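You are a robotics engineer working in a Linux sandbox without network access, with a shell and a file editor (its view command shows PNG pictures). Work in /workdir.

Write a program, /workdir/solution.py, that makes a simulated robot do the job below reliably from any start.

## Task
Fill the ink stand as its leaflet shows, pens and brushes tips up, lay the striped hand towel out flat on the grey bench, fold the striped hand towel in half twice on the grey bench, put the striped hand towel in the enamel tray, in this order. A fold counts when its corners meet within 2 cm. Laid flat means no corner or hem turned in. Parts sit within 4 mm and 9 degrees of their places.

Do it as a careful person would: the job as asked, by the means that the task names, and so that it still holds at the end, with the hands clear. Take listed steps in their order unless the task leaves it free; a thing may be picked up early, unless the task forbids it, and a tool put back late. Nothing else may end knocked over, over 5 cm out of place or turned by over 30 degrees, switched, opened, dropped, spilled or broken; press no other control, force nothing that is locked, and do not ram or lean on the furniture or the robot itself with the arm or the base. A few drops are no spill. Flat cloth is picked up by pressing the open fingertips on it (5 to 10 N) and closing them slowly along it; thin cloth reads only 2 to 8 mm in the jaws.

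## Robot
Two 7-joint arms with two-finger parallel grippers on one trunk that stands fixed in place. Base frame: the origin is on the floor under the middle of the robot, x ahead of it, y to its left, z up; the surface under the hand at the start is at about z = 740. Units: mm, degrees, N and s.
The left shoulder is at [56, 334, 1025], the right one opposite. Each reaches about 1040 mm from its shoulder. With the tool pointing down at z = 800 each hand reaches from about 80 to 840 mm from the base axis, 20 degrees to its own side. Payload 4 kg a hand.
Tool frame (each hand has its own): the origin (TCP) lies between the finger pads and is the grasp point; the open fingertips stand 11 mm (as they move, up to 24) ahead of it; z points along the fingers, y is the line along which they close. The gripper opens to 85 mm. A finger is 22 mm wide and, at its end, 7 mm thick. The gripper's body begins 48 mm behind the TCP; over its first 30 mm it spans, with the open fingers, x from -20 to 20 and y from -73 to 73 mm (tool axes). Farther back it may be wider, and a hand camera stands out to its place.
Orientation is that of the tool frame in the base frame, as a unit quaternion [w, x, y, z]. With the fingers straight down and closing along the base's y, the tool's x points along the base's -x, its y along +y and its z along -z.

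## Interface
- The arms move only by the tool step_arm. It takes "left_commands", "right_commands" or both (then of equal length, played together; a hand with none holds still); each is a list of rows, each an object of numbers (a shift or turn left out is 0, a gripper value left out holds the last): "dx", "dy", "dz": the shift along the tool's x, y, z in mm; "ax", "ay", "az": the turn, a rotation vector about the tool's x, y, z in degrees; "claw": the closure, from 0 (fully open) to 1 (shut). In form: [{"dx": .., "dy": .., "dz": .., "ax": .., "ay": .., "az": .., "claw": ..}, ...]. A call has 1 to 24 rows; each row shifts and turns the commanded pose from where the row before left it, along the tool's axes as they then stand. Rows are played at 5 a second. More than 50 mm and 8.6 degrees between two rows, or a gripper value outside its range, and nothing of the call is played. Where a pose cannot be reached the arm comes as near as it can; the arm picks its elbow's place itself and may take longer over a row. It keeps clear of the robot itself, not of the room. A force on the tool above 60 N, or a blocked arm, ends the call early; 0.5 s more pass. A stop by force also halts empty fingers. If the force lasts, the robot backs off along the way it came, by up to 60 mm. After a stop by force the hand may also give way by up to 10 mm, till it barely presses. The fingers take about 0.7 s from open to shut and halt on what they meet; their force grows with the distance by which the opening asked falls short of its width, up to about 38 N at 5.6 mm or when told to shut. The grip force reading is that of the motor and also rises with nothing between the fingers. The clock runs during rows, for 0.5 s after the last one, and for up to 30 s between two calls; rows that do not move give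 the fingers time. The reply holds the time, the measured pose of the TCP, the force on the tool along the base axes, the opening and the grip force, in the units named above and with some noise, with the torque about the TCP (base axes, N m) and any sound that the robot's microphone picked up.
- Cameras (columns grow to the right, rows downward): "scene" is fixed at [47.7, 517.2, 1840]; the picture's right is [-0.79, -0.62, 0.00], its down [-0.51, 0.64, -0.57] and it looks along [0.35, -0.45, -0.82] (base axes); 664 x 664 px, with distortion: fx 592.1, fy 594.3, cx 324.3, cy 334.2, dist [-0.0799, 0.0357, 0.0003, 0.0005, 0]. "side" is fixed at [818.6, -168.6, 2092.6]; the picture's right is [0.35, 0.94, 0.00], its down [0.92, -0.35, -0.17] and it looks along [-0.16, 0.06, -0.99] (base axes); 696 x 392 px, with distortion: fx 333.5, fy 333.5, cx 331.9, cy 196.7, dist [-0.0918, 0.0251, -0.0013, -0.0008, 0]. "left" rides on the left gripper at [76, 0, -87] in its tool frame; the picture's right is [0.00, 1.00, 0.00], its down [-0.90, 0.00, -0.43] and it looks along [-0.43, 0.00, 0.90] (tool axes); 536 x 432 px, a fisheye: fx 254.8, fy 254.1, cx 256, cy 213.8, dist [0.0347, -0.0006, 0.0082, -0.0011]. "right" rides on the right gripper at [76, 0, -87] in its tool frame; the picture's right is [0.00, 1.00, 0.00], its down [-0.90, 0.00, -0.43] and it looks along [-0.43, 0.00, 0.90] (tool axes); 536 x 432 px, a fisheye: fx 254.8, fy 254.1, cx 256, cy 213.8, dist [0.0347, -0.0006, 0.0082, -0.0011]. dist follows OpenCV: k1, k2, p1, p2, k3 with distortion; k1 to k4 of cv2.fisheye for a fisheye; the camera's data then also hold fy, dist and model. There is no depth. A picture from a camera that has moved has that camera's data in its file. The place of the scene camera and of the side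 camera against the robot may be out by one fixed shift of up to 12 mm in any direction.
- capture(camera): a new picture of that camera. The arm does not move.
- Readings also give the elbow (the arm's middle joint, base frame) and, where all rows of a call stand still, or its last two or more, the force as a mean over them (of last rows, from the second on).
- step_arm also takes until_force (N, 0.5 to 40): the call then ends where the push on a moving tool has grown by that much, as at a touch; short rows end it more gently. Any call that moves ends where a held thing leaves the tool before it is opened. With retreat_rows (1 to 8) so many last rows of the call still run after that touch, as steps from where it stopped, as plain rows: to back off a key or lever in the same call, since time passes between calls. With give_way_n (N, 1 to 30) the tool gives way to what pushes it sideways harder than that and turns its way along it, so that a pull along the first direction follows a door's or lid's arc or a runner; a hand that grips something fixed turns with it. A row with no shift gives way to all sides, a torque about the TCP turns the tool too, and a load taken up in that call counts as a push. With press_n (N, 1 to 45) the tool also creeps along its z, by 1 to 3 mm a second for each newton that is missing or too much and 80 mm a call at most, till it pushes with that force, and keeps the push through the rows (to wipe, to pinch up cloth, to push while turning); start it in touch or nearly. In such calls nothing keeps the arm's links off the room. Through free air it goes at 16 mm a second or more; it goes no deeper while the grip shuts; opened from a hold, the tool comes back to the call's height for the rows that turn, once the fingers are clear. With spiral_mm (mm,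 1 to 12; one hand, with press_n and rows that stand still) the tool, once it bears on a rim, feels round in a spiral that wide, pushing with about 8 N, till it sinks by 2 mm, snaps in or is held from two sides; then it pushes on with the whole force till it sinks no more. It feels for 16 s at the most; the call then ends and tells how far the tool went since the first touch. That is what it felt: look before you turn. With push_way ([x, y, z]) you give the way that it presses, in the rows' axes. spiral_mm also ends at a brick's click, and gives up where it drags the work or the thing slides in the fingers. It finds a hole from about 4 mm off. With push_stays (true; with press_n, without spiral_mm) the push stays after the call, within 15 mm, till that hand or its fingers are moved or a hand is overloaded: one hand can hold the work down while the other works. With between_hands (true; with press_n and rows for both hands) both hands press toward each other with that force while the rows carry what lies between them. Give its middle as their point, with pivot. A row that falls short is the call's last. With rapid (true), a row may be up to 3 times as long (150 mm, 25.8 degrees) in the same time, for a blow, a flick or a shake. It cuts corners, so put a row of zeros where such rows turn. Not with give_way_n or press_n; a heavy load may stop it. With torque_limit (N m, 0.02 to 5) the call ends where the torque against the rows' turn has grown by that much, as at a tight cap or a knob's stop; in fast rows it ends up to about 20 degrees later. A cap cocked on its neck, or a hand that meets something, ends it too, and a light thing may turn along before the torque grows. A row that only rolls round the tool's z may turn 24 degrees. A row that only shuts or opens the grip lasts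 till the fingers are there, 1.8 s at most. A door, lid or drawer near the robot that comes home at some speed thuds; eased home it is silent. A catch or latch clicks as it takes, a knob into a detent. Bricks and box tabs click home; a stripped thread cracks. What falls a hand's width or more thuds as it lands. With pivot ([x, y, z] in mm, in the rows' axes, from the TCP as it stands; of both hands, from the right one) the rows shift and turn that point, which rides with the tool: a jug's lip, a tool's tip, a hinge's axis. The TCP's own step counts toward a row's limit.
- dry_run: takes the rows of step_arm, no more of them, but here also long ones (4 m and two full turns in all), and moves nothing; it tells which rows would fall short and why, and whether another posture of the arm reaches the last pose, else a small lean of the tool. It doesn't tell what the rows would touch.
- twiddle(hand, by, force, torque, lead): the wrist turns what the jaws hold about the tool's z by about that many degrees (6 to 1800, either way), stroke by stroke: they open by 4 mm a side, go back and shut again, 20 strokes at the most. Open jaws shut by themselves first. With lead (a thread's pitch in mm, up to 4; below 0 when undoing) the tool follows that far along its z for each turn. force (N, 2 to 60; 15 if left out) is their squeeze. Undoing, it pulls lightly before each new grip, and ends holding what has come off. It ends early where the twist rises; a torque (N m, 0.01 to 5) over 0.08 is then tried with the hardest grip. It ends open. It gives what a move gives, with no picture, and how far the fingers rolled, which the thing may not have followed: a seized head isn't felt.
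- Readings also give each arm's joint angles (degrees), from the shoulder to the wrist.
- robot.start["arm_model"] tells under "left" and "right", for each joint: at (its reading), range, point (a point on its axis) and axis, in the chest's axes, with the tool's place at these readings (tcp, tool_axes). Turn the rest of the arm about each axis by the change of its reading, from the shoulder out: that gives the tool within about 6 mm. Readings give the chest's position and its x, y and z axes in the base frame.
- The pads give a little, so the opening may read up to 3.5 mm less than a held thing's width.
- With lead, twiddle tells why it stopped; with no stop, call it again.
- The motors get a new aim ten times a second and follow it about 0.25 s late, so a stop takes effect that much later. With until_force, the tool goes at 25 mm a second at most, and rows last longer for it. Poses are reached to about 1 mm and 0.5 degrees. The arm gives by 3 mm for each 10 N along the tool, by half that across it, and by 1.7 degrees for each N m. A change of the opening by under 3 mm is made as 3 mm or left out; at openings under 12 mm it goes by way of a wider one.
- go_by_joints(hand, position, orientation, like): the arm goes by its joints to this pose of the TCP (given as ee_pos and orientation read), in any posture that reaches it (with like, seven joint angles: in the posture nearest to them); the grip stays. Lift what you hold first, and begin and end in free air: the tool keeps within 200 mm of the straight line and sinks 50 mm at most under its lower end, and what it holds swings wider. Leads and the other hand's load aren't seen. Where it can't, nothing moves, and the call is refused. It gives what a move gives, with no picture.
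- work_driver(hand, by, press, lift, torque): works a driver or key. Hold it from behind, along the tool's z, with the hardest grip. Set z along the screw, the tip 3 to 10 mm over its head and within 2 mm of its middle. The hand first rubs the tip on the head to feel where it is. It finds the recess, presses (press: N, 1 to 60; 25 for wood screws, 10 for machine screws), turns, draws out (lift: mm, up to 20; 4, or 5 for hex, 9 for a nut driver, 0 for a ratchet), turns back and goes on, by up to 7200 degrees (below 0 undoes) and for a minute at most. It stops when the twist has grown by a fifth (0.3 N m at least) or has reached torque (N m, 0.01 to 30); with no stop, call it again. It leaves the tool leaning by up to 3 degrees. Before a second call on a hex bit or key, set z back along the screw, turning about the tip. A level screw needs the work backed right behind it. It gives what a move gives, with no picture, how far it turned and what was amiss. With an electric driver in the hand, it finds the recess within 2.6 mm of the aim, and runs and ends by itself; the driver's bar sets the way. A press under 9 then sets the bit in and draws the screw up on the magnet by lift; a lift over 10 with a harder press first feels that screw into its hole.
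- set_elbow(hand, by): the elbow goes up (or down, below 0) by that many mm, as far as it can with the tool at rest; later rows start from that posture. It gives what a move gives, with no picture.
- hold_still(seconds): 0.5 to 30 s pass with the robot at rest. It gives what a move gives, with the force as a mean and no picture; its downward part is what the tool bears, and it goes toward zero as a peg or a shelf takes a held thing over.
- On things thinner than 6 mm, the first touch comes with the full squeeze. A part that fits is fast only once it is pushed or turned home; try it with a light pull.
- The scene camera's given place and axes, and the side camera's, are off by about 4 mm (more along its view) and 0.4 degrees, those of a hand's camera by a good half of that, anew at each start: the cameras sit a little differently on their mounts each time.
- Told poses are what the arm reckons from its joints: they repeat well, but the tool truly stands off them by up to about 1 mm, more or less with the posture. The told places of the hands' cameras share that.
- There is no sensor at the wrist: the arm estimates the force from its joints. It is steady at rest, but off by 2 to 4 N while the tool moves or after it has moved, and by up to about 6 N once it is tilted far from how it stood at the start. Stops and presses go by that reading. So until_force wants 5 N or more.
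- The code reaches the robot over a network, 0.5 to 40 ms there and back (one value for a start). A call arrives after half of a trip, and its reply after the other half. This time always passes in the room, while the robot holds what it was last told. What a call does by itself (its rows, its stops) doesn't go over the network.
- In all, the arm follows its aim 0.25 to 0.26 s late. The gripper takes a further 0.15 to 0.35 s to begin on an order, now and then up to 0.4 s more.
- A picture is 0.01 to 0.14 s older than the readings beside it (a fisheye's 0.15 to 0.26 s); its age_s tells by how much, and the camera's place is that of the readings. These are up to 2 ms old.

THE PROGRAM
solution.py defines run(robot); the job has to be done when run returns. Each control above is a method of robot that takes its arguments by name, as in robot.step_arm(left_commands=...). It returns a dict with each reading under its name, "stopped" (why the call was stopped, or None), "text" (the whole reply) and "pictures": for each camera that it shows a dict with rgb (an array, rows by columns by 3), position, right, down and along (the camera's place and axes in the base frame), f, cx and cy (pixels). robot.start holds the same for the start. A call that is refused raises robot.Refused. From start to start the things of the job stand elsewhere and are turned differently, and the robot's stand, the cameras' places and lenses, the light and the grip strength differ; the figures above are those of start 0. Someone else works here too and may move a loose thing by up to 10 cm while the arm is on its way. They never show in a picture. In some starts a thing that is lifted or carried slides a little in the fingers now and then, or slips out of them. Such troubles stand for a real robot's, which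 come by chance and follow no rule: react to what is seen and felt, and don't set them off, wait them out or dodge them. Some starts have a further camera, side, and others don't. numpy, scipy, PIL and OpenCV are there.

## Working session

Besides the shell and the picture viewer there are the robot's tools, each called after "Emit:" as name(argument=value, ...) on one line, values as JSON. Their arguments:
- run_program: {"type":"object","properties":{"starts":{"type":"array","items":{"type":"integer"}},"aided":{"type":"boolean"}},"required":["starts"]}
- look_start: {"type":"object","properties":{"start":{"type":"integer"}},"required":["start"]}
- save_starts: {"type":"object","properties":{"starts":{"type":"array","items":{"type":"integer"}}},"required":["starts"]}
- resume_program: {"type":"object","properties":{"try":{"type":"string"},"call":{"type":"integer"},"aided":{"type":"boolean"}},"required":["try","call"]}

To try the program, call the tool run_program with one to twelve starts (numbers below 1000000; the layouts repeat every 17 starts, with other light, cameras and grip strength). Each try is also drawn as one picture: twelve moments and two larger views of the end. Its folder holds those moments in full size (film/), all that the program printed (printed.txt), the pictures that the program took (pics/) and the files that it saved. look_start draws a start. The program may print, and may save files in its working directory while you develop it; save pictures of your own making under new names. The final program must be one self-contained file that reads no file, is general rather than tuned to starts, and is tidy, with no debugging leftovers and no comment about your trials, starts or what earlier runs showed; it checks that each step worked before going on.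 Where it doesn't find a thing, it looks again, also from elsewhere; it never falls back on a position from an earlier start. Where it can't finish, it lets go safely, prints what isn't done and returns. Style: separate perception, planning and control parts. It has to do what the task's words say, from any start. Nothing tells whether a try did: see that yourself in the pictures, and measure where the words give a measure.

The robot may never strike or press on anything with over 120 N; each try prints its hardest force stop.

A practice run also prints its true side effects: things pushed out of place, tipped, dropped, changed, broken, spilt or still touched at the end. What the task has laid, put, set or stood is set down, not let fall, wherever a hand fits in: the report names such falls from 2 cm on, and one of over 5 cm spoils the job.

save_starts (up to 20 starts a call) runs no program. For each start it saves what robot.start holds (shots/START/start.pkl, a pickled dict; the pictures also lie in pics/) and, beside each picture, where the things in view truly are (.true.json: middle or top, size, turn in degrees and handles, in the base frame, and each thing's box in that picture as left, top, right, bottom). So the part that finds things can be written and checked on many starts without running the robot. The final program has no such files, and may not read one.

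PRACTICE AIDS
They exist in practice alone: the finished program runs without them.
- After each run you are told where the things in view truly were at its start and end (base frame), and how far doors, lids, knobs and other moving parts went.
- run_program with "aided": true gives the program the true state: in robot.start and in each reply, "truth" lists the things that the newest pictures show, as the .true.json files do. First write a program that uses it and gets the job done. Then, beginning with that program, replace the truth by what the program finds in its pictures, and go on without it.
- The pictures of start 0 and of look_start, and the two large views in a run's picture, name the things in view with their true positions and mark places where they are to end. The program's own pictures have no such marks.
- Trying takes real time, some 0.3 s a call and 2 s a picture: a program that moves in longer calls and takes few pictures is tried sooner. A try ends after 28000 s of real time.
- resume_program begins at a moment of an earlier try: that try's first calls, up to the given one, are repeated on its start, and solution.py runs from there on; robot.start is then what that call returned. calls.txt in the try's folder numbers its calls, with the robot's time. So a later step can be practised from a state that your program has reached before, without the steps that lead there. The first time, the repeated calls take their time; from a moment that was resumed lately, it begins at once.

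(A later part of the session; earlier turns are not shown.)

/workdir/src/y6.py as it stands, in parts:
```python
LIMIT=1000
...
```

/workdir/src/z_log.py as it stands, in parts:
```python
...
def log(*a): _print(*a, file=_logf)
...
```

```bash
cd /workdir && cat > sm.sh <<'EOF'
#!/bin/bash
# compact summary of the stand part: one token per event
for d in runs/$1_start${2:-*}; do echo "== $d"; awk '
/ t[0-9]+ /{match($0,/ t[0-9]+ /); t=substr($0,RSTART+2,RLENGTH-3)}
/^  #/{match($0,/#[0-9]+/); n=substr($0,RSTART,RLENGTH)}
/out of reach/{printf "OOR "}
/above 60|exceed|blocked/{printf "FORCE" n " "}
/^\* REFUSED/{printf "R "}
/^\* plan/{printf "\n  %s t%s %s %s %s: ", n, t, $3, $4, $5}
/^\* examine/{if ($4=="None") printf "exNone(%s) ", $3}
/^\* touch/{match($0,/tilt [0-9]+/); tl=substr($0,RSTART+5,RLENGTH-5); printf "%s", $4; if (tl+0>3) printf "/tilt%s", tl; printf " "}
/^\* spiral/{printf "sp%s ", $4}
/^\* seated/{printf "SEATED "}
/^\* not seated/{printf "NOTSEATED(%s) ", $4}
/^\* (STAND|TOWEL|CHECK|LIMIT|CRASH|PARK)/{printf "\n  %s", $0}
END{print ""}' $d/log.txt; done
EOF
chmod +x sm.sh; ./sm.sh 046 | cut -c1-150 | awk '/^==/{c=0} c++<17'
```

```text
== runs/046_start17

  #28 t41 black right seat: 16.80 sp0.10 SEATED 
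  #47 t87 red right seat: -3.20 SEATED 
  #65 t114 blue right seat: -0.40 SEATED 
  #82 t135 white right seat: 19.30 sp0.40 SEATED 
  #101 t177 green right seat: R R OOR OOR 
  #127 t222 green right seat: -2.30 over 15.30 sp20.00 SEATED 
  #152 t262 orange right seat: -1.64 over 19.80 SEATED 
  #177 t302 purple right seat: -2.51/tilt12 over/tilt12 6.80/tilt11 sp7.60 -2.77/tilt12 over/tilt12 2.20/tilt12 sp6.30 -2.48/tilt12 over/tilt12 6.80/t
  #231 t392 purple right seat: -1.20 over 19.90 SEATED 
  #253 t426 yellow right seat: R R R R OOR 
  #278 t466 yellow right seat: R R R R OOR 
  #301 t502 yellow right seat: R R R R OOR OOR 
  #325 t538 yellow right seat: R R R R OOR 
  #348 t576 yellow right seat: R R R R OOR 
  #371 t611 yellow right seat: exNone(yellow) 
== runs/046_start19

  #70 t132 black right seat: 
  #83 t146 black right seat: -0.30 SEATED 
  #101 t172 red right seat: 4.50 SEATED 
  #119 t200 blue right seat: 0.10 SEATED 
  #136 t223 white right seat: 0.40 SEATED 
  #153 t246 green right seat: -0.84/tilt12 over/tilt12 9.60/tilt12 sp10.60 
  #201 t321 green right seat: -1.10 over 20.10 SEATED 
  #227 t363 orange right seat: -0.55 over 19.90 SEATED 
  #251 t402 purple right seat: -0.70 over 20.00 SEATED 
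  #276 t443 yellow right seat: -1.75 over 20.10 SEATED 
  * STAND DONE t486
  * LIMIT
== runs/046_start20

  #71 t134 black right seat: 17.10 sp-1.40 SEATED 
  #89 t162 red right seat: -0.60 SEATED 
  #107 t187 blue left stand: 
  #122 t211 blue right seat: 0.70 SEATED 
  #139 t233 white right seat: -0.70 SEATED 
  #156 t255 green right seat: -2.58 over 20.00 SEATED 
  #181 t296 orange right seat: -3.08 over 19.90 SEATED 
  #205 t332 purple right seat: R R OOR OOR 
  #228 t371 purple right seat: R R OOR OOR 
  #250 t407 purple right seat: R R R R OOR 
  #273 t443 purple right seat: R R R R OOR 
  #296 t478 purple right seat: R R R R OOR 
  #319 t514 purple right seat: R R R R OOR 
  #342 t550 purple right seat: R R R R OOR 
  #365 t586 purple right seat: R R OOR OOR 
== runs/046_start21

  #30 t44 black left stand: 
  #41 t56 black left stand: 
  #56 t80 black right seat: -1.30 SEATED 
  #73 t102 red right seat: -0.30 SEATED 
  #90 t125 blue right seat: 0.00 SEATED 
  #108 t150 white left stand: 
  #125 t176 white right seat: 0.10 SEATED 
  #142 t199 green right seat: R R OOR OOR 
  #166 t238 green right seat: R R R R OOR 
  #189 t274 green right seat: R R R R OOR 
  #212 t310 green right seat: R R OOR OOR 
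  #235 t345 green right seat: R R R R OOR 
  #258 t381 green right seat: R R R R OOR 
  #281 t418 green right seat: R R R R OOR 
  #304 t455 green right seat: R R R R OOR 
== runs/046_start24

  #50 t92 black left stand: 
  #65 t119 black right seat: 19.10 sp-0.60 SEATED 
  #84 t149 red right seat: 0.50 SEATED 
  #102 t178 blue right seat: 0.40 SEATED 
  #119 t199 white right seat: -0.30 SEATED 
  #136 t222 green right seat: -1.64 over 3.80 sp18.60 SEATED 
  #163 t262 orange right seat: -1.94 over 19.90 SEATED 
  #187 t301 purple right seat: R R OOR OOR 
  #210 t340 purple right seat: R R OOR OOR 
  #235 t386 purple right seat: -2.91 over 20.20 SEATED 
  #259 t422 yellow right seat: -2.30 over 19.80 SEATED 
  * STAND DONE t464
  * LIMIT
== runs/046_start25

  #50 t84 black left stand: 
  #65 t108 black right seat: 
  #82 t133 black right seat: 
  #99 t154 black right seat: 
  #116 t175 black right seat: 
  #133 t196 black right seat: 
  #150 t218 black right seat: 
  #167 t238 black right seat: 
  #184 t259 black right seat: 
  #202 t285 red left stand: 
  #217 t309 red right seat: 19.60 sp-0.60 SEATED 
  #235 t338 blue right seat: 1.00 SEATED 
  #252 t362 white right seat: -0.10 SEATED 
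  #270 t386 green right seat: OOR OOR R R OOR OOR 
  #296 t429 green right seat: R R OOR OOR R R OOR OOR 
== runs/046_start26

  #29 t44 black right seat: -1.90 SEATED 
  #46 t65 red right seat: 17.40 sp0.20 SEATED 
  #64 t104 blue right seat: -3.60 SEATED 
  #81 t125 white right seat: -0.50 SEATED 
  #98 t147 green right seat: -0.19 over 20.30 SEATED 
  #125 t185 orange right seat: 1.04 over 20.10 SEATED 
  #150 t224 purple right seat: R R OOR OOR 
  #176 t273 purple right seat: 1.08 over 14.50 sp18.90 SEATED 
  #199 t307 yellow right seat: 1.23 over 19.80 SEATED 
  * STAND DONE t345
  * LIMIT
== runs/046_start27

  #49 t88 black right stand: R R OOR OOR OOR 
  #70 t130 black right seat: -0.50 SEATED 
  #87 t151 red right seat: 0.70 SEATED 
  #105 t178 blue left stand: 
  #121 t206 blue right seat: 0.30 SEATED 
  #138 t228 white right seat: -0.90 SEATED 
  #155 t251 green right seat: -1.44 over 20.10 SEATED 
  #180 t289 orange right seat: -1.30 over 19.80 SEATED 
  #205 t328 purple right seat: R R OOR OOR 
  #229 t368 purple right seat: R R OOR OOR 
  #252 t404 purple right seat: R R OOR OOR 
  #275 t439 purple right seat: R R OOR OOR 
  #298 t475 purple right seat: R R OOR OOR 
  #321 t512 purple right seat: R R OOR OOR 
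  #344 t548 purple right seat: R R OOR OOR 
== runs/046_start28

  #31 t49 black left stand: 
  #46 t73 black right seat: 1.70 SEATED 
  #63 t95 red right seat: 0.10 SEATED 
  #80 t117 blue right seat: 0.10 SEATED 
  #98 t143 white left stand: 
  #113 t167 white right seat: -1.10 SEATED 
  #130 t190 green right seat: -0.44 over 20.00 SEATED 
  #155 t229 orange right seat: -0.06 over 20.00 SEATED 
  #180 t268 purple right seat: R R OOR OOR 
  #204 t311 purple right seat: R R OOR OOR 
  #227 t347 purple right seat: R R OOR OOR 
  #251 t388 purple right seat: R R OOR OOR 
  #274 t423 purple right seat: R R OOR OOR 
  #297 t458 purple right seat: R R OOR OOR 
  #320 t495 purple right seat: R R OOR OOR 
== runs/046_start29

  #49 t88 black left stand: exNone(black) 
  #81 t129 black right seat: 19.50 sp2.50 SEATED 
  #100 t172 red left stand: 
  #115 t196 red right seat: -3.50 SEATED 
  #132 t215 blue right seat: 0.70 SEATED 
  #150 t242 white right seat: 19.10 sp-0.80 SEATED 
  #169 t273 green right seat: -2.21 over 20.10 SEATED 
  #235 t380 purple right seat: R R OOR OOR R 
  #259 t419 purple right seat: R R OOR OOR 
  #281 t456 purple right seat: R R OOR OOR 
  #303 t492 purple right seat: 
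  #319 t516 purple right seat: -0.05 over 14.50 sp20.80 SEATED 
  #428 t691 orange right seat: -3.28 -2.98 -2.76 OOR R R 
  #474 t768 orange right seat: R R OOR OOR 
  #498 t808 orange right seat: R R OOR OOR 
== runs/046_start30
OOR OOR OOR exNone(black) 
  #153 t291 red right seat: 17.70 sp-2.40 SEATED 
  #172 t323 blue right seat: 0.40 SEATED 
  #190 t347 white left stand: 
  #205 t371 white right seat: -1.00 SEATED 
  #222 t396 green right seat: 0.80 over 20.00 SEATED 
  #246 t433 orange right seat: 1.46 over 4.00 sp19.70 SEATED 
  #272 t474 purple right seat: R R OOR OOR 
  #296 t514 purple right seat: R R OOR OOR 
  #318 t549 purple right seat: R R OOR OOR 
  #340 t585 purple right seat: R R OOR OOR 
  #362 t620 purple right seat: R R OOR OOR 
  #384 t657 purple right seat: R R OOR OOR 
  #406 t692 purple right seat: R R OOR OOR 
  #428 t728 purple right seat: R R OOR OOR 
  #450 t764 purple right seat: R R OOR OOR 
== runs/046_start33

  #48 t80 black right seat: -1.20 SEATED 
  #66 t106 red left stand: 
  #81 t136 red right seat: 15.70 sp-0.80 SEATED 
  #100 t178 blue left stand: 
  #115 t205 blue right seat: -3.50 SEATED 
  #132 t225 white right seat: -0.10 SEATED 
  #149 t249 green right seat: -2.62 over 20.00 SEATED 
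  #173 t287 orange right seat: -2.64 over 20.00 SEATED 
  #198 t325 purple right seat: R R OOR OOR 
  #222 t365 purple right seat: R R OOR OOR 
  #245 t401 purple right seat: R R OOR OOR 
  #268 t438 purple right seat: R R OOR OOR 
  #291 t474 purple right seat: R R OOR OOR 
  #314 t510 purple right seat: R R OOR OOR 
  #337 t546 purple right seat: R R OOR OOR 
```

```bash
cd /workdir && sel(){ awk -v a=$2 -v b=$3 '/^  #/{match($0,/#[0-9]+/); n=substr($0,RSTART+1,RLENGTH-1)+0} n>=a && n<=b' runs/$1/log.txt | grep -v " cap " | cut -c1-${W:-170}; }; declare -f sel > sel.sh; sel 046_start20 205 250; echo; sel 046_start25 65 83
```

```text
* examine purple [392.1 211.5 762.6] yaw 0.0 tilt 90 ERR [-0.9 -2.5 -1.4] 0.0 c0.83
* plan purple right seat
* strain right 6.65 -2.61 [ 28.48  54.99 -23.17 103.38  65.35 -21.21 -16.26]
  #206 t338 go_by_joints right [ 28.5  55.  -23.2 103.4  65.4 -21.2 -16.3] [ 26.9  55.6 -25.8 103.1  65.2 -19.1 -15.1] None
  #207 t339 R 1 [392.3 224.3 799.5] w27.9 g0 F [-1.6  0.7  0.1]  
  #208 t340 R 1 [392.2 224.6 774.2] w27.9 g0 F [-0.8  0.5  0.9] {'until_force': 9.0} 
  #209 t342 R 3 [392.3 224.6 774.3] w12.7 g31 F [-1.2  0.3  0.8]  
  #210 t342 R 1 [392.4 224.4 788.4] w12.7 g32 F [-1.   0.6  1.3]  
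* strain right 27.40 -4.47 [ -7.75  38.38 -55.54  86.64  32.52  72.25 -43.29]
  #211 t345 R 4 [392.  223.9 956. ] w12.7 g32 F [-0.1 -1.   0.8]  
* REFUSED go_by_joints it found no way there; nothing moved
* REFUSED go_by_joints it found no way there; nothing moved
  #212 t348 R 16 [ 493.3 -132.4  867.5] w12.7 g32 F [ 0.8 -1.9 -1.8]  
  #213 t349 R 1 [ 493.1 -131.8  867.9] w12.7 g31 F [ 0.1 -1.2 -0.4]  
* strain right 28.89 None None
  #216 t353 R 13 [ 555.6 -131.7  887.1] w12.7 g32 F [1.4 0.  0. ]   right hand out of reach, approached as far as the arm can: row 8 (row 8: joint 6, 7 at its end (1 is a
* strain right 14.81 -7.02 [-11.24  29.73  -8.63 119.07 119.65 -55.29 -39.7 ]
  #217 t354 R 1 [ 553.  -133.5  905. ] w12.7 g32 F [0.9 1.3 0.9]   right hand out of reach, approached as far as the arm can: row 1 (row 1: joint 6, 7 at its end (1 is at
  #218 t362 go_by_joints right [-11.2  29.7  -8.6 119.1 119.6 -55.3 -39.7] [-10.9  29.8  -8.2 119.  119.5 -55.7 -39.7] None
  #219 t363 R 3 [ 427.8 -123.2  793.9] w11.6 g32 F [-1.4  2.1 -0.7]  
  #220 t365 R 2 [ 428.  -123.1  764. ] w11.6 g32 F [-0.7  0.5  3.6] {'until_force': 6.0} in row 2 (right hand): the force on the tool changed by as much as was asked; the
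  #221 t367 R 3 [ 428.  -123.1  764. ] w25.2 g0 F [-1.   1.2  2.7]  
  #222 t368 R 3 [ 428.5 -123.5  809.2] w25.2 g0 F [-0.5 -0.8  0.3]  
  #223 t369 R 4 [ 428.8 -145.   854.4] w85.2 g0 F [1.  0.5 1.5]  
  #226 t371 R 2 [428.3 -90.8 879.8] w85.2 g0 F [ 1.2 -0.9  1.7]  
* examine purple [ 430.6 -136.1  744.4] yaw 0.0 tilt 90 ERR [-0.4 -3.1 -1.6] 2.0 c0.77
* plan purple right seat
  #229 t374 R 4 [ 430.8 -123.3  790. ] w27.6 g0 F [-0.2 -1.1  0.7]  
  #230 t376 R 1 [ 431.2 -123.4  765.2] w27.6 g0 F [-0.8  0.7  2. ] {'until_force': 9.0} 
  #231 t378 R 3 [ 431.1 -123.4  765.2] w12.7 g32 F [-0.8  0.7  2. ]  
  #232 t378 R 1 [ 430.4 -123.3  779.3] w12.7 g31 F [-0.2  0.2  0.5]  
* strain right 11.20 -8.22 [  3.54  34.45 -33.07  91.28  20.77  60.5  -33.51]
  #233 t380 R 3 [ 430.4 -123.4  910.8] w12.7 g32 F [-1.5 -0.1  0.9]  
* REFUSED go_by_joints it found no way there; nothing moved
* REFUSED go_by_joints it found no way there; nothing moved
  #234 t383 R 16 [ 493.9 -131.8  868.1] w11.6 g31 F [1.2 0.  1. ]  
  #235 t384 R 1 [ 494.1 -132.1  867.8] w11.6 g32 F [ 1.  -0.1  0.9]  
* strain right 31.78 None None
  #238 t388 R 16 [ 545.6 -136.8  886.5] w11.2 g32 F [ 0.3 -0.4 -0.6]   right hand out of reach, approached as far as the arm can: row 9 (row 9: joint 6, 7 at its end (1 i
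* strain right 40.44 -7.01 [-12.54  24.54 -10.17 116.57 123.55 -59.16 -47.65]
  #239 t389 R 2 [ 545.1 -137.3  898.1] w11.2 g32 F [ 0.2 -0.2 -0.3]   right hand out of reach, approached as far as the arm can: row 1 (row 1: joint 6, 7 at its end (1 is
  #240 t397 go_by_joints right [-12.5  24.5 -10.2 116.6 123.6 -59.2 -47.7] [-11.7  24.5  -9.2 116.5 123.4 -59.5 -47.8] None
  #241 t398 R 4 [ 427.5 -121.9  803.6] w11.2 g31 F [-0.2  0.1  2. ]  
  #242 t401 R 2 [ 428.8 -122.7  765.6] w11.2 g32 F [-1.  -0.3  2.3] {'until_force': 6.0} in row 2 (right hand): the force on the tool changed by as much as was asked; the
  #243 t402 R 3 [ 428.6 -122.7  765.4] w25.2 g0 F [-1.3  0.6  1. ]  
  #244 t403 R 3 [ 427.9 -122.7  810.9] w25.2 g0 F [-2.1  1.7  0.6]  
  #245 t405 R 4 [ 428.5 -145.3  853.4] w85.2 g0 F [-1.8  0.1  1.6]  
  #248 t407 R 2 [428.3 -90.9 878.9] w85.2 g0 F [-0.7  1.2  1.5]  
* examine purple [ 432.1 -135.4  744.8] yaw 0.0 tilt 90 ERR [-0.9 -2.4 -1.2] 0.0 c0.77
* plan purple right seat

* examine black [396.9   6.7 765.3] yaw 60.6 tilt 0 ERR [-1.1 -1.3 -1.7] 0.6 c0.80
* plan black right seat
  #66 t111 R 2 [397.2   5.7 828.5] w54.4 g0 F [-0.2 -2.1  0. ]  
  #67 t113 R 1 [396.7   5.4 786.5] w54.4 g0 F [-1.2 -0.1 -1.4] {'until_force': 9.0} 
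  #68 t114 R 3 [397.2   5.1 786.8] w32.0 g30 F [-1.  -0.2 -1.9]  
  #69 t116 R 1 [397.1   5.7 800.6] w32.0 g29 F [-1.1  1.7 -2.6]  
  #70 t120 R 12 [615.9 -73.  868.1] w32.0 g30 F [-1.1 -0.5 -1.9]  
  #73 t124 R 7 [555.8 -90.1 825.5] w32.0 g30 F [-0.6 -0.2 -1.4]  
  #74 t126 R 2 [556.  -89.9 786.9] w32.0 g30 F [-1.8  0.5  1.7] {'until_force': 6.0} in row 2 (right hand): the force on the tool changed by as much as was asked; the 
  #75 t128 R 3 [556.  -89.9 786.9] w45.2 g0 F [-1.8  0.1  1.4]  
  #76 t129 R 3 [555.9 -90.  835.1] w45.2 g0 F [-1.9 -1.4 -2.4]  
  #77 t130 R 2 [ 487.6 -121.2  878.2] w85.2 g0 F [-0.4  0.2 -0.4]  
  #80 t133 R 2 [541.4 -94.4 879.1] w85.2 g0 F [-0.2  0.7 -0.6]  
* examine black [557.2 -89.4 764.7] yaw 30.0 tilt 0 ERR [-0.8 -0.4 -2.3] 0.0 c0.79
* plan black right seat
  #83 t135 R 2 [556.9 -89.  829.6] w54.0 g0 F [-1.  -1.7  0.6]  
```

```bash
cd /workdir && . ./sel.sh; W=150 sel 046_start30 1 153 | grep -v "^\* strain" | awk 'NR<=200' | grep -E "^\*|reach|until" | head -40; echo; W=150 sel 046_start29 185 236 | grep -E "^\*|reach|until"| head -30; echo; W=200 sel 046_start29 428 475 | grep -E "^\*" | head -20; grep -h "^\* sight" runs/046_start*/log.txt | sed 's/TRUE.*tilt/tilt/; s/stand.*//' | awk '{printf "%s | ", substr($0,9,60)} NR%3==0{print ""}' | tr -s ' '
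```

```text
  #13 t30 R 2 [ 453.8 -144.2  785.3] w40.6 g0 F [-0.2  0.1  0.3] {'until_force': 8.0} 
  #14 t32 R 1 [ 454.9 -144.3  768.4] w40.6 g1 F [-0.5 -0.6  0.7] {'until_force': 10.0} 
  #33 t74 R 2 [ 327.9 -182.8  784.5] w40.6 g0 F [-0.9 -0.4  0.4] {'until_force': 8.0} 
  #34 t75 R 1 [ 327.7 -182.9  768.3] w41.0 g0 F [ 0.2 -0.4  1.8] {'until_force': 10.0} 
  #53 t116 R 2 [ 369.7 -212.6  784.8] w40.6 g0 F [ 0.3 -0.4  0. ] {'until_force': 8.0} 
  #54 t117 R 1 [ 369.8 -212.4  769.7] w40.6 g1 F [-0.7 -1.4  5.7] {'until_force': 10.0} 
  #59 t136 R 8 [ 618.8 -459.5 1170.6] w3.9 g3 F [-0.9  0.7 -1.2]   right hand out of reach, approached as far as the arm can: row 7 (row 7: joint 6 at
  #72 t158 R 2 [ 634.  -471.5  784.7] w40.6 g0 F [ 0.  -0.5  0.5] {'until_force': 8.0} 
  #73 t159 R 1 [ 633.7 -471.5  769. ] w40.6 g1 F [-0.1  0.1  2.4] {'until_force': 10.0} 
  #78 t177 R 24 [ 635.5 -468.9 1144.1] w4.3 g33 F [-1.7 -0.1 -1.8]   right hand out of reach, approached as far as the arm can: row 16 (row 16: joint 
* calibrate [ 581.  -144.1  753. ] yaw -3.3 tilt 0 ERR [ 1.  -0.1  0. ] -0.3 [-1.31  0.03 -1.12 -0.1   0.01  0.28] 0.62
  #113 t228 R 2 [ 655.  -474.6  785. ] w41.0 g0 F [ 0.7 -1.  -0.3] {'until_force': 8.0} 
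  #114 t230 R 1 [ 655.6 -474.6  768.9] w41.0 g0 F [-0.8 -0.4  2.6] {'until_force': 10.0} 
  #119 t245 R 24 [ 651.9 -476.1 1122.7] w2.7 g34 F [-0.4  0.2 -1.5]   right hand out of reach, approached as far as the arm can: row 15 (row 15: joint
* examine black None c0.22
* examine red [376.4 299.5 766.8] yaw 39.5 tilt 0 ERR [ 1.4  2.5 -0.2] -0.5 c0.61
* plan red right seat

* touch green over TRUE off [-0.1 -0.2 24. ] yaw 179 tilt 1 stand [616.0, -162.0] -71.0
  #186 t302 R 1 [614.6 -82.6 810.1] w12.8 g40 F [0.6 1.2 0.3] {'until_force': 6.0} in row 1 (right hand): the force on the tool changed by as much as 
* touch green 20.10 TRUE off [-1.4 -0.8  0. ] yaw 179 tilt 0 stand [616.0, -162.0] -71.0
* seated green TRUE off [-1.   0.2  0. ] yaw 179 tilt 0 stand [616.0, -162.0] -71.0
  #200 t324 R 2 [ 381.6 -213.8  785.8] w39.7 g0 F [ 1.5  0.8 -0.4] {'until_force': 8.0} 
  #201 t325 R 1 [ 381.9 -214.   769.8] w40.0 g0 F [2.7 0.4 1.3] {'until_force': 10.0} 
* strain right 0.65 -4.53 [ 17.35  50.88 -45.34  87.55  28.22  35.31  24.78]
* examine purple [439.6 163.2 763. ] yaw 0.0 tilt 90 ERR [-3.4 -0.8 -1. ] 0.0 c0.86
* plan purple right seat
* strain right 7.20 -3.31 [ 20.06  55.31 -23.77 102.63  80.8  -22.62 -25.76]

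* examine orange [310.6 163.  764.6] yaw 0.0 tilt 90 ERR [-3.4 -1.   0.6] 0.0 c0.55
* plan orange right seat
* strain right 7.51 -7.20 [ 29.58  51.38 -24.43 121.51  35.96 -30.39  12.62]
* strain right 6.64 -8.23 [ -2.54  37.19 -30.97  85.71  20.47  62.8  -14.29]
* touch orange -3.28 TRUE off [-2.3 19.7 21. ] yaw 210 tilt 1 stand [616.0, -165.0] -71.0
* sight orange False False 0.08 TRUE off [-1.7 18.4 21. ] yaw 210 tilt 1 stand [616.0, -165.0] -71.0
* touch orange -2.98 TRUE off [-1.4 19.4 20. ] yaw 210 tilt 1 stand [616.0, -165.0] -71.0
* sight orange False False 0.07 TRUE off [-0.7 18.1 20. ] yaw 209 tilt 1 stand [616.0, -165.0] -71.0
* touch orange -2.76 TRUE off [-1.4 19.4 20. ] yaw 209 tilt 1 stand [616.0, -165.0] -71.0
* sight orange False False 0.08 TRUE off [-0.7 18.1 20. ] yaw 209 tilt 0 stand [616.0, -165.0] -71.0
* strain right 5.72 -5.73 [ -4.03  12.43 -17.1   91.74 131.77 -70.96 -87.99]
* REFUSED go_by_joints it found no way there; nothing moved
* REFUSED go_by_joints it found no way there; nothing moved
* strain right 0.93 -4.48 [-12.86  43.88 -52.56 109.55  23.22  29.57  43.98]
* examine orange [439.1 -38.2 745.9] yaw 0.0 tilt 90 ERR [-2.9 -0.2 -0.1] 0.0 c0.76
* plan orange right seat
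* strain right 6.43 -6.70 [ -7.    53.18 -24.17 118.5   94.96 -30.4  -15.6 ]
green [-0.51 -0.61 -2.3 ] [-0.25 0. 20. ] 1.19 tilt 0 | orange [ 0.58 -1.41 -1.64] [ 0.25 0.25 20. ] 1.19 tilt 1 | purple [ 2.73 -4.48 -2.41] [-0.5 0.25 20. ] 1.27 tilt 12 | 
purple [ 2.43 -4.09 -2.77] [-0.5 0.25 20. ] 1.30 tilt 12 | purple [ 3.35 -4.68 -2.48] [-0.25 0.25 20. ] 1.28 tilt 12 | purple [ 0.18 -0.73 -1.2 ] [-0.25 0.25 20. ] 1.31 tilt 1 | 
green [-0.67 -4.74 -0.84] [-0.25 1. 20. ] 1.41 tilt 12 | green [ 0.09 1. -1.1 ] [-0.5 0.75 20. ] 1.42 tilt 1 | orange [-1.45 1. -0.55] [ 0. 0.5 20. ] 1.48 tilt 0 | 
purple [-1.7 2.53 -0.7 ] [ 0.25 0.75 20. ] 1.47 tilt 0 | yellow [-0.29 1.79 -1.75] [ 1.5 0.75 20. ] 1.52 tilt 0 | green [ 0.41 -0.7 -2.58] [ 0.5 0.75 20. ] 1.47 tilt 0 | 
orange [-0.5 -1.03 -3.09] [ 0.25 0.75 20. ] 1.47 tilt 0 | yellow [-0.74 -2.12 -3.36] [ 0.5 0. 20. ] 1.49 tilt 1 | orange [-0.8 1.86 0.52] [-0.25 0.25 20. ] 1.46 tilt 0 | 
yellow [-0.28 1.84 0.34] [ 0.25 0.25 20. ] 1.56 tilt 0 | green [-2.35 -0.63 -1.66] [-1. -0.25 20. ] 1.28 tilt 0 | orange [-1.58 -1.63 -1.94] [-0.75 0.25 20. ] 1.37 tilt 0 | 
purple [-2.27 -1.48 -2.91] [-0.5 0. 20. ] 1.41 tilt 1 | yellow [-1.22 -2.29 -2.31] [ 0. 0. 20.] 1.39 tilt 0 | orange [-1.66 -1.29 -1.14] [-0.25 0. 20. ] 1.36 tilt 1 | 
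purple [-0.88 0.31 -0.68] [-0.5 0. 20. ] 1.39 tilt 0 | green [-1.79 5.36 -0.2 ] [-0.25 1.25 20. ] 1.30 tilt 0 | orange [-0.81 4.48 1.05] [ 0.25 1.75 20. ] 1.30 tilt 1 | 
purple [-0.96 4.39 1.06] [ 0.25 1. 20. ] 1.34 tilt 0 | yellow [-0.3 3.94 1.22] [ 0.25 1. 20. ] 1.42 tilt 0 | green [-1.87 1.02 -1.44] [ 0.5 0.25 20. ] 1.44 tilt 1 | 
orange [-1.4 -0.41 -1.3 ] [ 0. 0.5 20. ] 1.40 tilt 0 | yellow [-1.5 -0.42 -2.75] [ 0. 0. 20.] 1.40 tilt 1 | green [-1.57 0.62 -0.45] [-0.75 0. 20. ] 1.48 tilt 0 | 
orange [-0.43 -0.89 -0.08] [ 0.25 0. 20. ] 1.46 tilt 0 | yellow [-0.14 -1.84 -1.62] [ 1.25 -0.75 20. ] 1.56 tilt 0 | green [-0.53 -0.4 -2.19] [-1. -0.25 20. ] 1.45 tilt 0 | 
purple [-0.67 -1.39 -0.35] [ 0.5 -0.25 20. ] 1.47 tilt 1 | orange False False 0.08 tilt 1 | orange False False 0.07 tilt 1 | 
orange False False 0.08 tilt 0 | green [-0.33 2.64 0.8 ] [ 0. 0. 20.] 1.51 tilt 0 | orange [0.16 1.21 1.45] [-0.25 0. 20. ] 1.52 tilt 0 | 
yellow [0.02 1.71 1.67] [ 0. -0.25 20. ] 1.61 tilt 0 | purple False False 0.06 tilt 1 | purple False False 0.05 tilt 0 | 
purple False False 0.05 tilt 0 | green [ 0.02 -0.55 -2.61] [ 0.5 -0.25 20. ] 1.43 tilt 0 | orange [ 0.07 -0.8 -2.63] [ 0.5 0. 20. ] 1.39 tilt 0 | 
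yellow [-0.02 -0.84 -3.77] [ 1.5 -0.5 20. ] 1.39 tilt 0 | purple False [ 1.25 -7.75 20. ] 0.13 tilt 1 | purple False [ 2.75 -7.5 20. ] 0.13 tilt 1 | 
purple False [ 2.75 -7.5 20. ] 0.13 tilt 1 | purple False [ 3.75 -7. 20. ] 0.11 tilt 2 | purple False [ 3.25 -7.25 20. ] 0.14 tilt 1 | 
purple False [ 7.5 -2.75 20. ] 0.14 tilt 0 | purple False False 0.05 tilt 1 | purple False False 0.01 tilt 0 | 
purple False False 0.02 tilt 0 | purple False False 0.03 tilt 1 | purple False False 0.02 tilt 1 | 
purple False False 0.02 tilt 1 | purple False False 0.03 tilt 1 | purple False False 0.02 tilt 0 | 
```

```bash
cd /workdir && . ./sel.sh; W=175 sel 046_start19 165 200 | head -40; grep -B3 "sight.*False" runs/046_start*/log.txt | grep " cap " | awk '{print $1,$2}' | head -30; ls runs/046_start29/pics | head -5
```

```text
  #165 t270 R 1 [608.9 -16.6 828.8] w12.8 g40 F [2.1 0.9 1.8] {'until_force': 6.0} in row 1 (right hand): the force on the tool changed by as much as was asked; the 
* touch green -0.84 TRUE off [-2. 25. 19.] yaw 210 tilt 12 stand [582.0, -107.0] -90.0
* sight green [-0.67 -4.74 -0.84] [-0.25  1.   20.  ] 1.41 TRUE off [-2. 25. 19.] yaw 210 tilt 12 stand [582.0, -107.0] -90.0
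  #168 t273 R 4 [610.1 -29.  832.9] w12.8 g40 F [ 0.   2.5 -0.7]  
* touch green over TRUE off [-1. 12. 23.] yaw 210 tilt 12 stand [582.0, -107.0] -90.0
  #169 t274 R 1 [609.7 -27.4 819.2] w12.8 g40 F [ 1.3  4.9 -2.4] {'until_force': 6.0} in row 1 (right hand): the force on the tool changed by as much as was asked; the 
* touch green 9.60 TRUE off [-1. 15.  9.] yaw 210 tilt 12 stand [582.0, -108.0] -90.0
  #170 t276 R 3 [609.9 -27.6 818.2] w12.8 g40 F [-2.8  2.1 10.9] {'press_n': 11.0, 'push_way': [0.65, 0.0, 0.76]} 
* spiral green 10.60 TRUE off [-1. 15.  8.] yaw 210 tilt 12 stand [582.0, -108.0] -90.0
  #171 t276 R 2 [609.8 -29.5 838.2] w12.8 g40 F [ 1.1 -0.9 -6.9]  
  #172 t281 R 18 [ 503.1 -106.4  871. ] w11.3 g40 F [-1.8  3.4 -3.1]  
  #175 t283 R 2 [ 503.4 -107.6  960.4] w11.3 g40 F [ 0.8 -0.2 -0.2]  
  #178 t286 R 4 [ 496.7 -209.3  910.8] w11.3 g39 F [-0.7  1.2 -0.2]  
  #181 t290 R 16 [557.9 -84.4 842.6] w11.3 g40 F [ 0.   0.  -0.5]  
  #182 t292 R 1 [557.3 -83.8 822.7] w11.3 g40 F [0.4 1.3 1.2] {'until_force': 6.0} 
  #183 t293 R 2 [558.4 -84.7 851.6] w11.3 g40 F [ 0.3  1.3 -2.9]  
  #184 t297 R 17 [ 497.3 -210.8  869.4] w11.3 g40 F [0.1 2.2 1.3]  
  #187 t302 R 17 [557.  -84.9 841.5] w11.3 g40 F [ 0.9  1.8 -1.2]  
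  #188 t303 R 1 [556.2 -84.1 820.7] w11.3 g40 F [-0.2  4.4  2. ] {'until_force': 6.0} 
  #189 t304 R 2 [556.8 -85.7 850.4] w11.3 g39 F [ 0.   1.9 -2.5]  
* strain right 7.89 None None
  #190 t310 R 22 [347.   36.8 886.4] w11.3 g40 F [ 2.1  2.3 -1.7]  
  #191 t311 R 3 [347.9  37.1 793.4] w11.3 g40 F [ 1.   1.6 -1. ]  
  #192 t313 R 2 [348.1  36.7 774.3] w11.3 g40 F [ 0.2  1.2 -0.2] {'until_force': 6.0} in row 2 (right hand): the force on the tool changed by as much as was asked; the 
  #193 t314 R 3 [348.1  36.7 774.3] w25.2 g0 F [ 0.   1.2 -0.6]  
  #194 t315 R 3 [348.   36.4 819.5] w25.2 g0 F [ 1.7  1.6 -1.5]  
* strain right 7.78 -2.95 [ -1.99  40.84 -56.47 119.38  42.44  21.9   10.52]
  #195 t318 go_by_joints right [ -2.   40.8 -56.5 119.4  42.4  21.9  10.5] [ -1.7  40.5 -55.9 119.5  41.7  21.4  11.2] None
  #196 t319 R 1 [348.5  14.  854. ] w85.3 g0 F [-0.4  2.9 -2. ]  
  #199 t321 R 2 [348.5  68.5 879.3] w85.3 g0 F [1.  0.7 0.4]  
runs/046_start29/log.txt- #442
runs/046_start29/log.txt- #450
runs/046_start29/log.txt- #458
runs/046_start30/log.txt- #566
runs/046_start30/log.txt- #574
runs/046_start30/log.txt- #582
runs/046_start33/log.txt- #451
runs/046_start33/log.txt- #459
runs/046_start33/log.txt- #467
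runs/046_start33/log.txt- #492
runs/046_start33/log.txt- #500
runs/046_start33/log.txt- #508
runs/046_start33/log.txt- #532
runs/046_start33/log.txt- #540
runs/046_start33/log.txt- #548
runs/046_start33/log.txt- #571
runs/046_start33/log.txt- #579
runs/046_start33/log.txt- #587
runs/046_start33/log.txt- #612
runs/046_start33/log.txt- #620
000_left.json
000_left.png
000_right.json
000_right.png
000_scene.json
```

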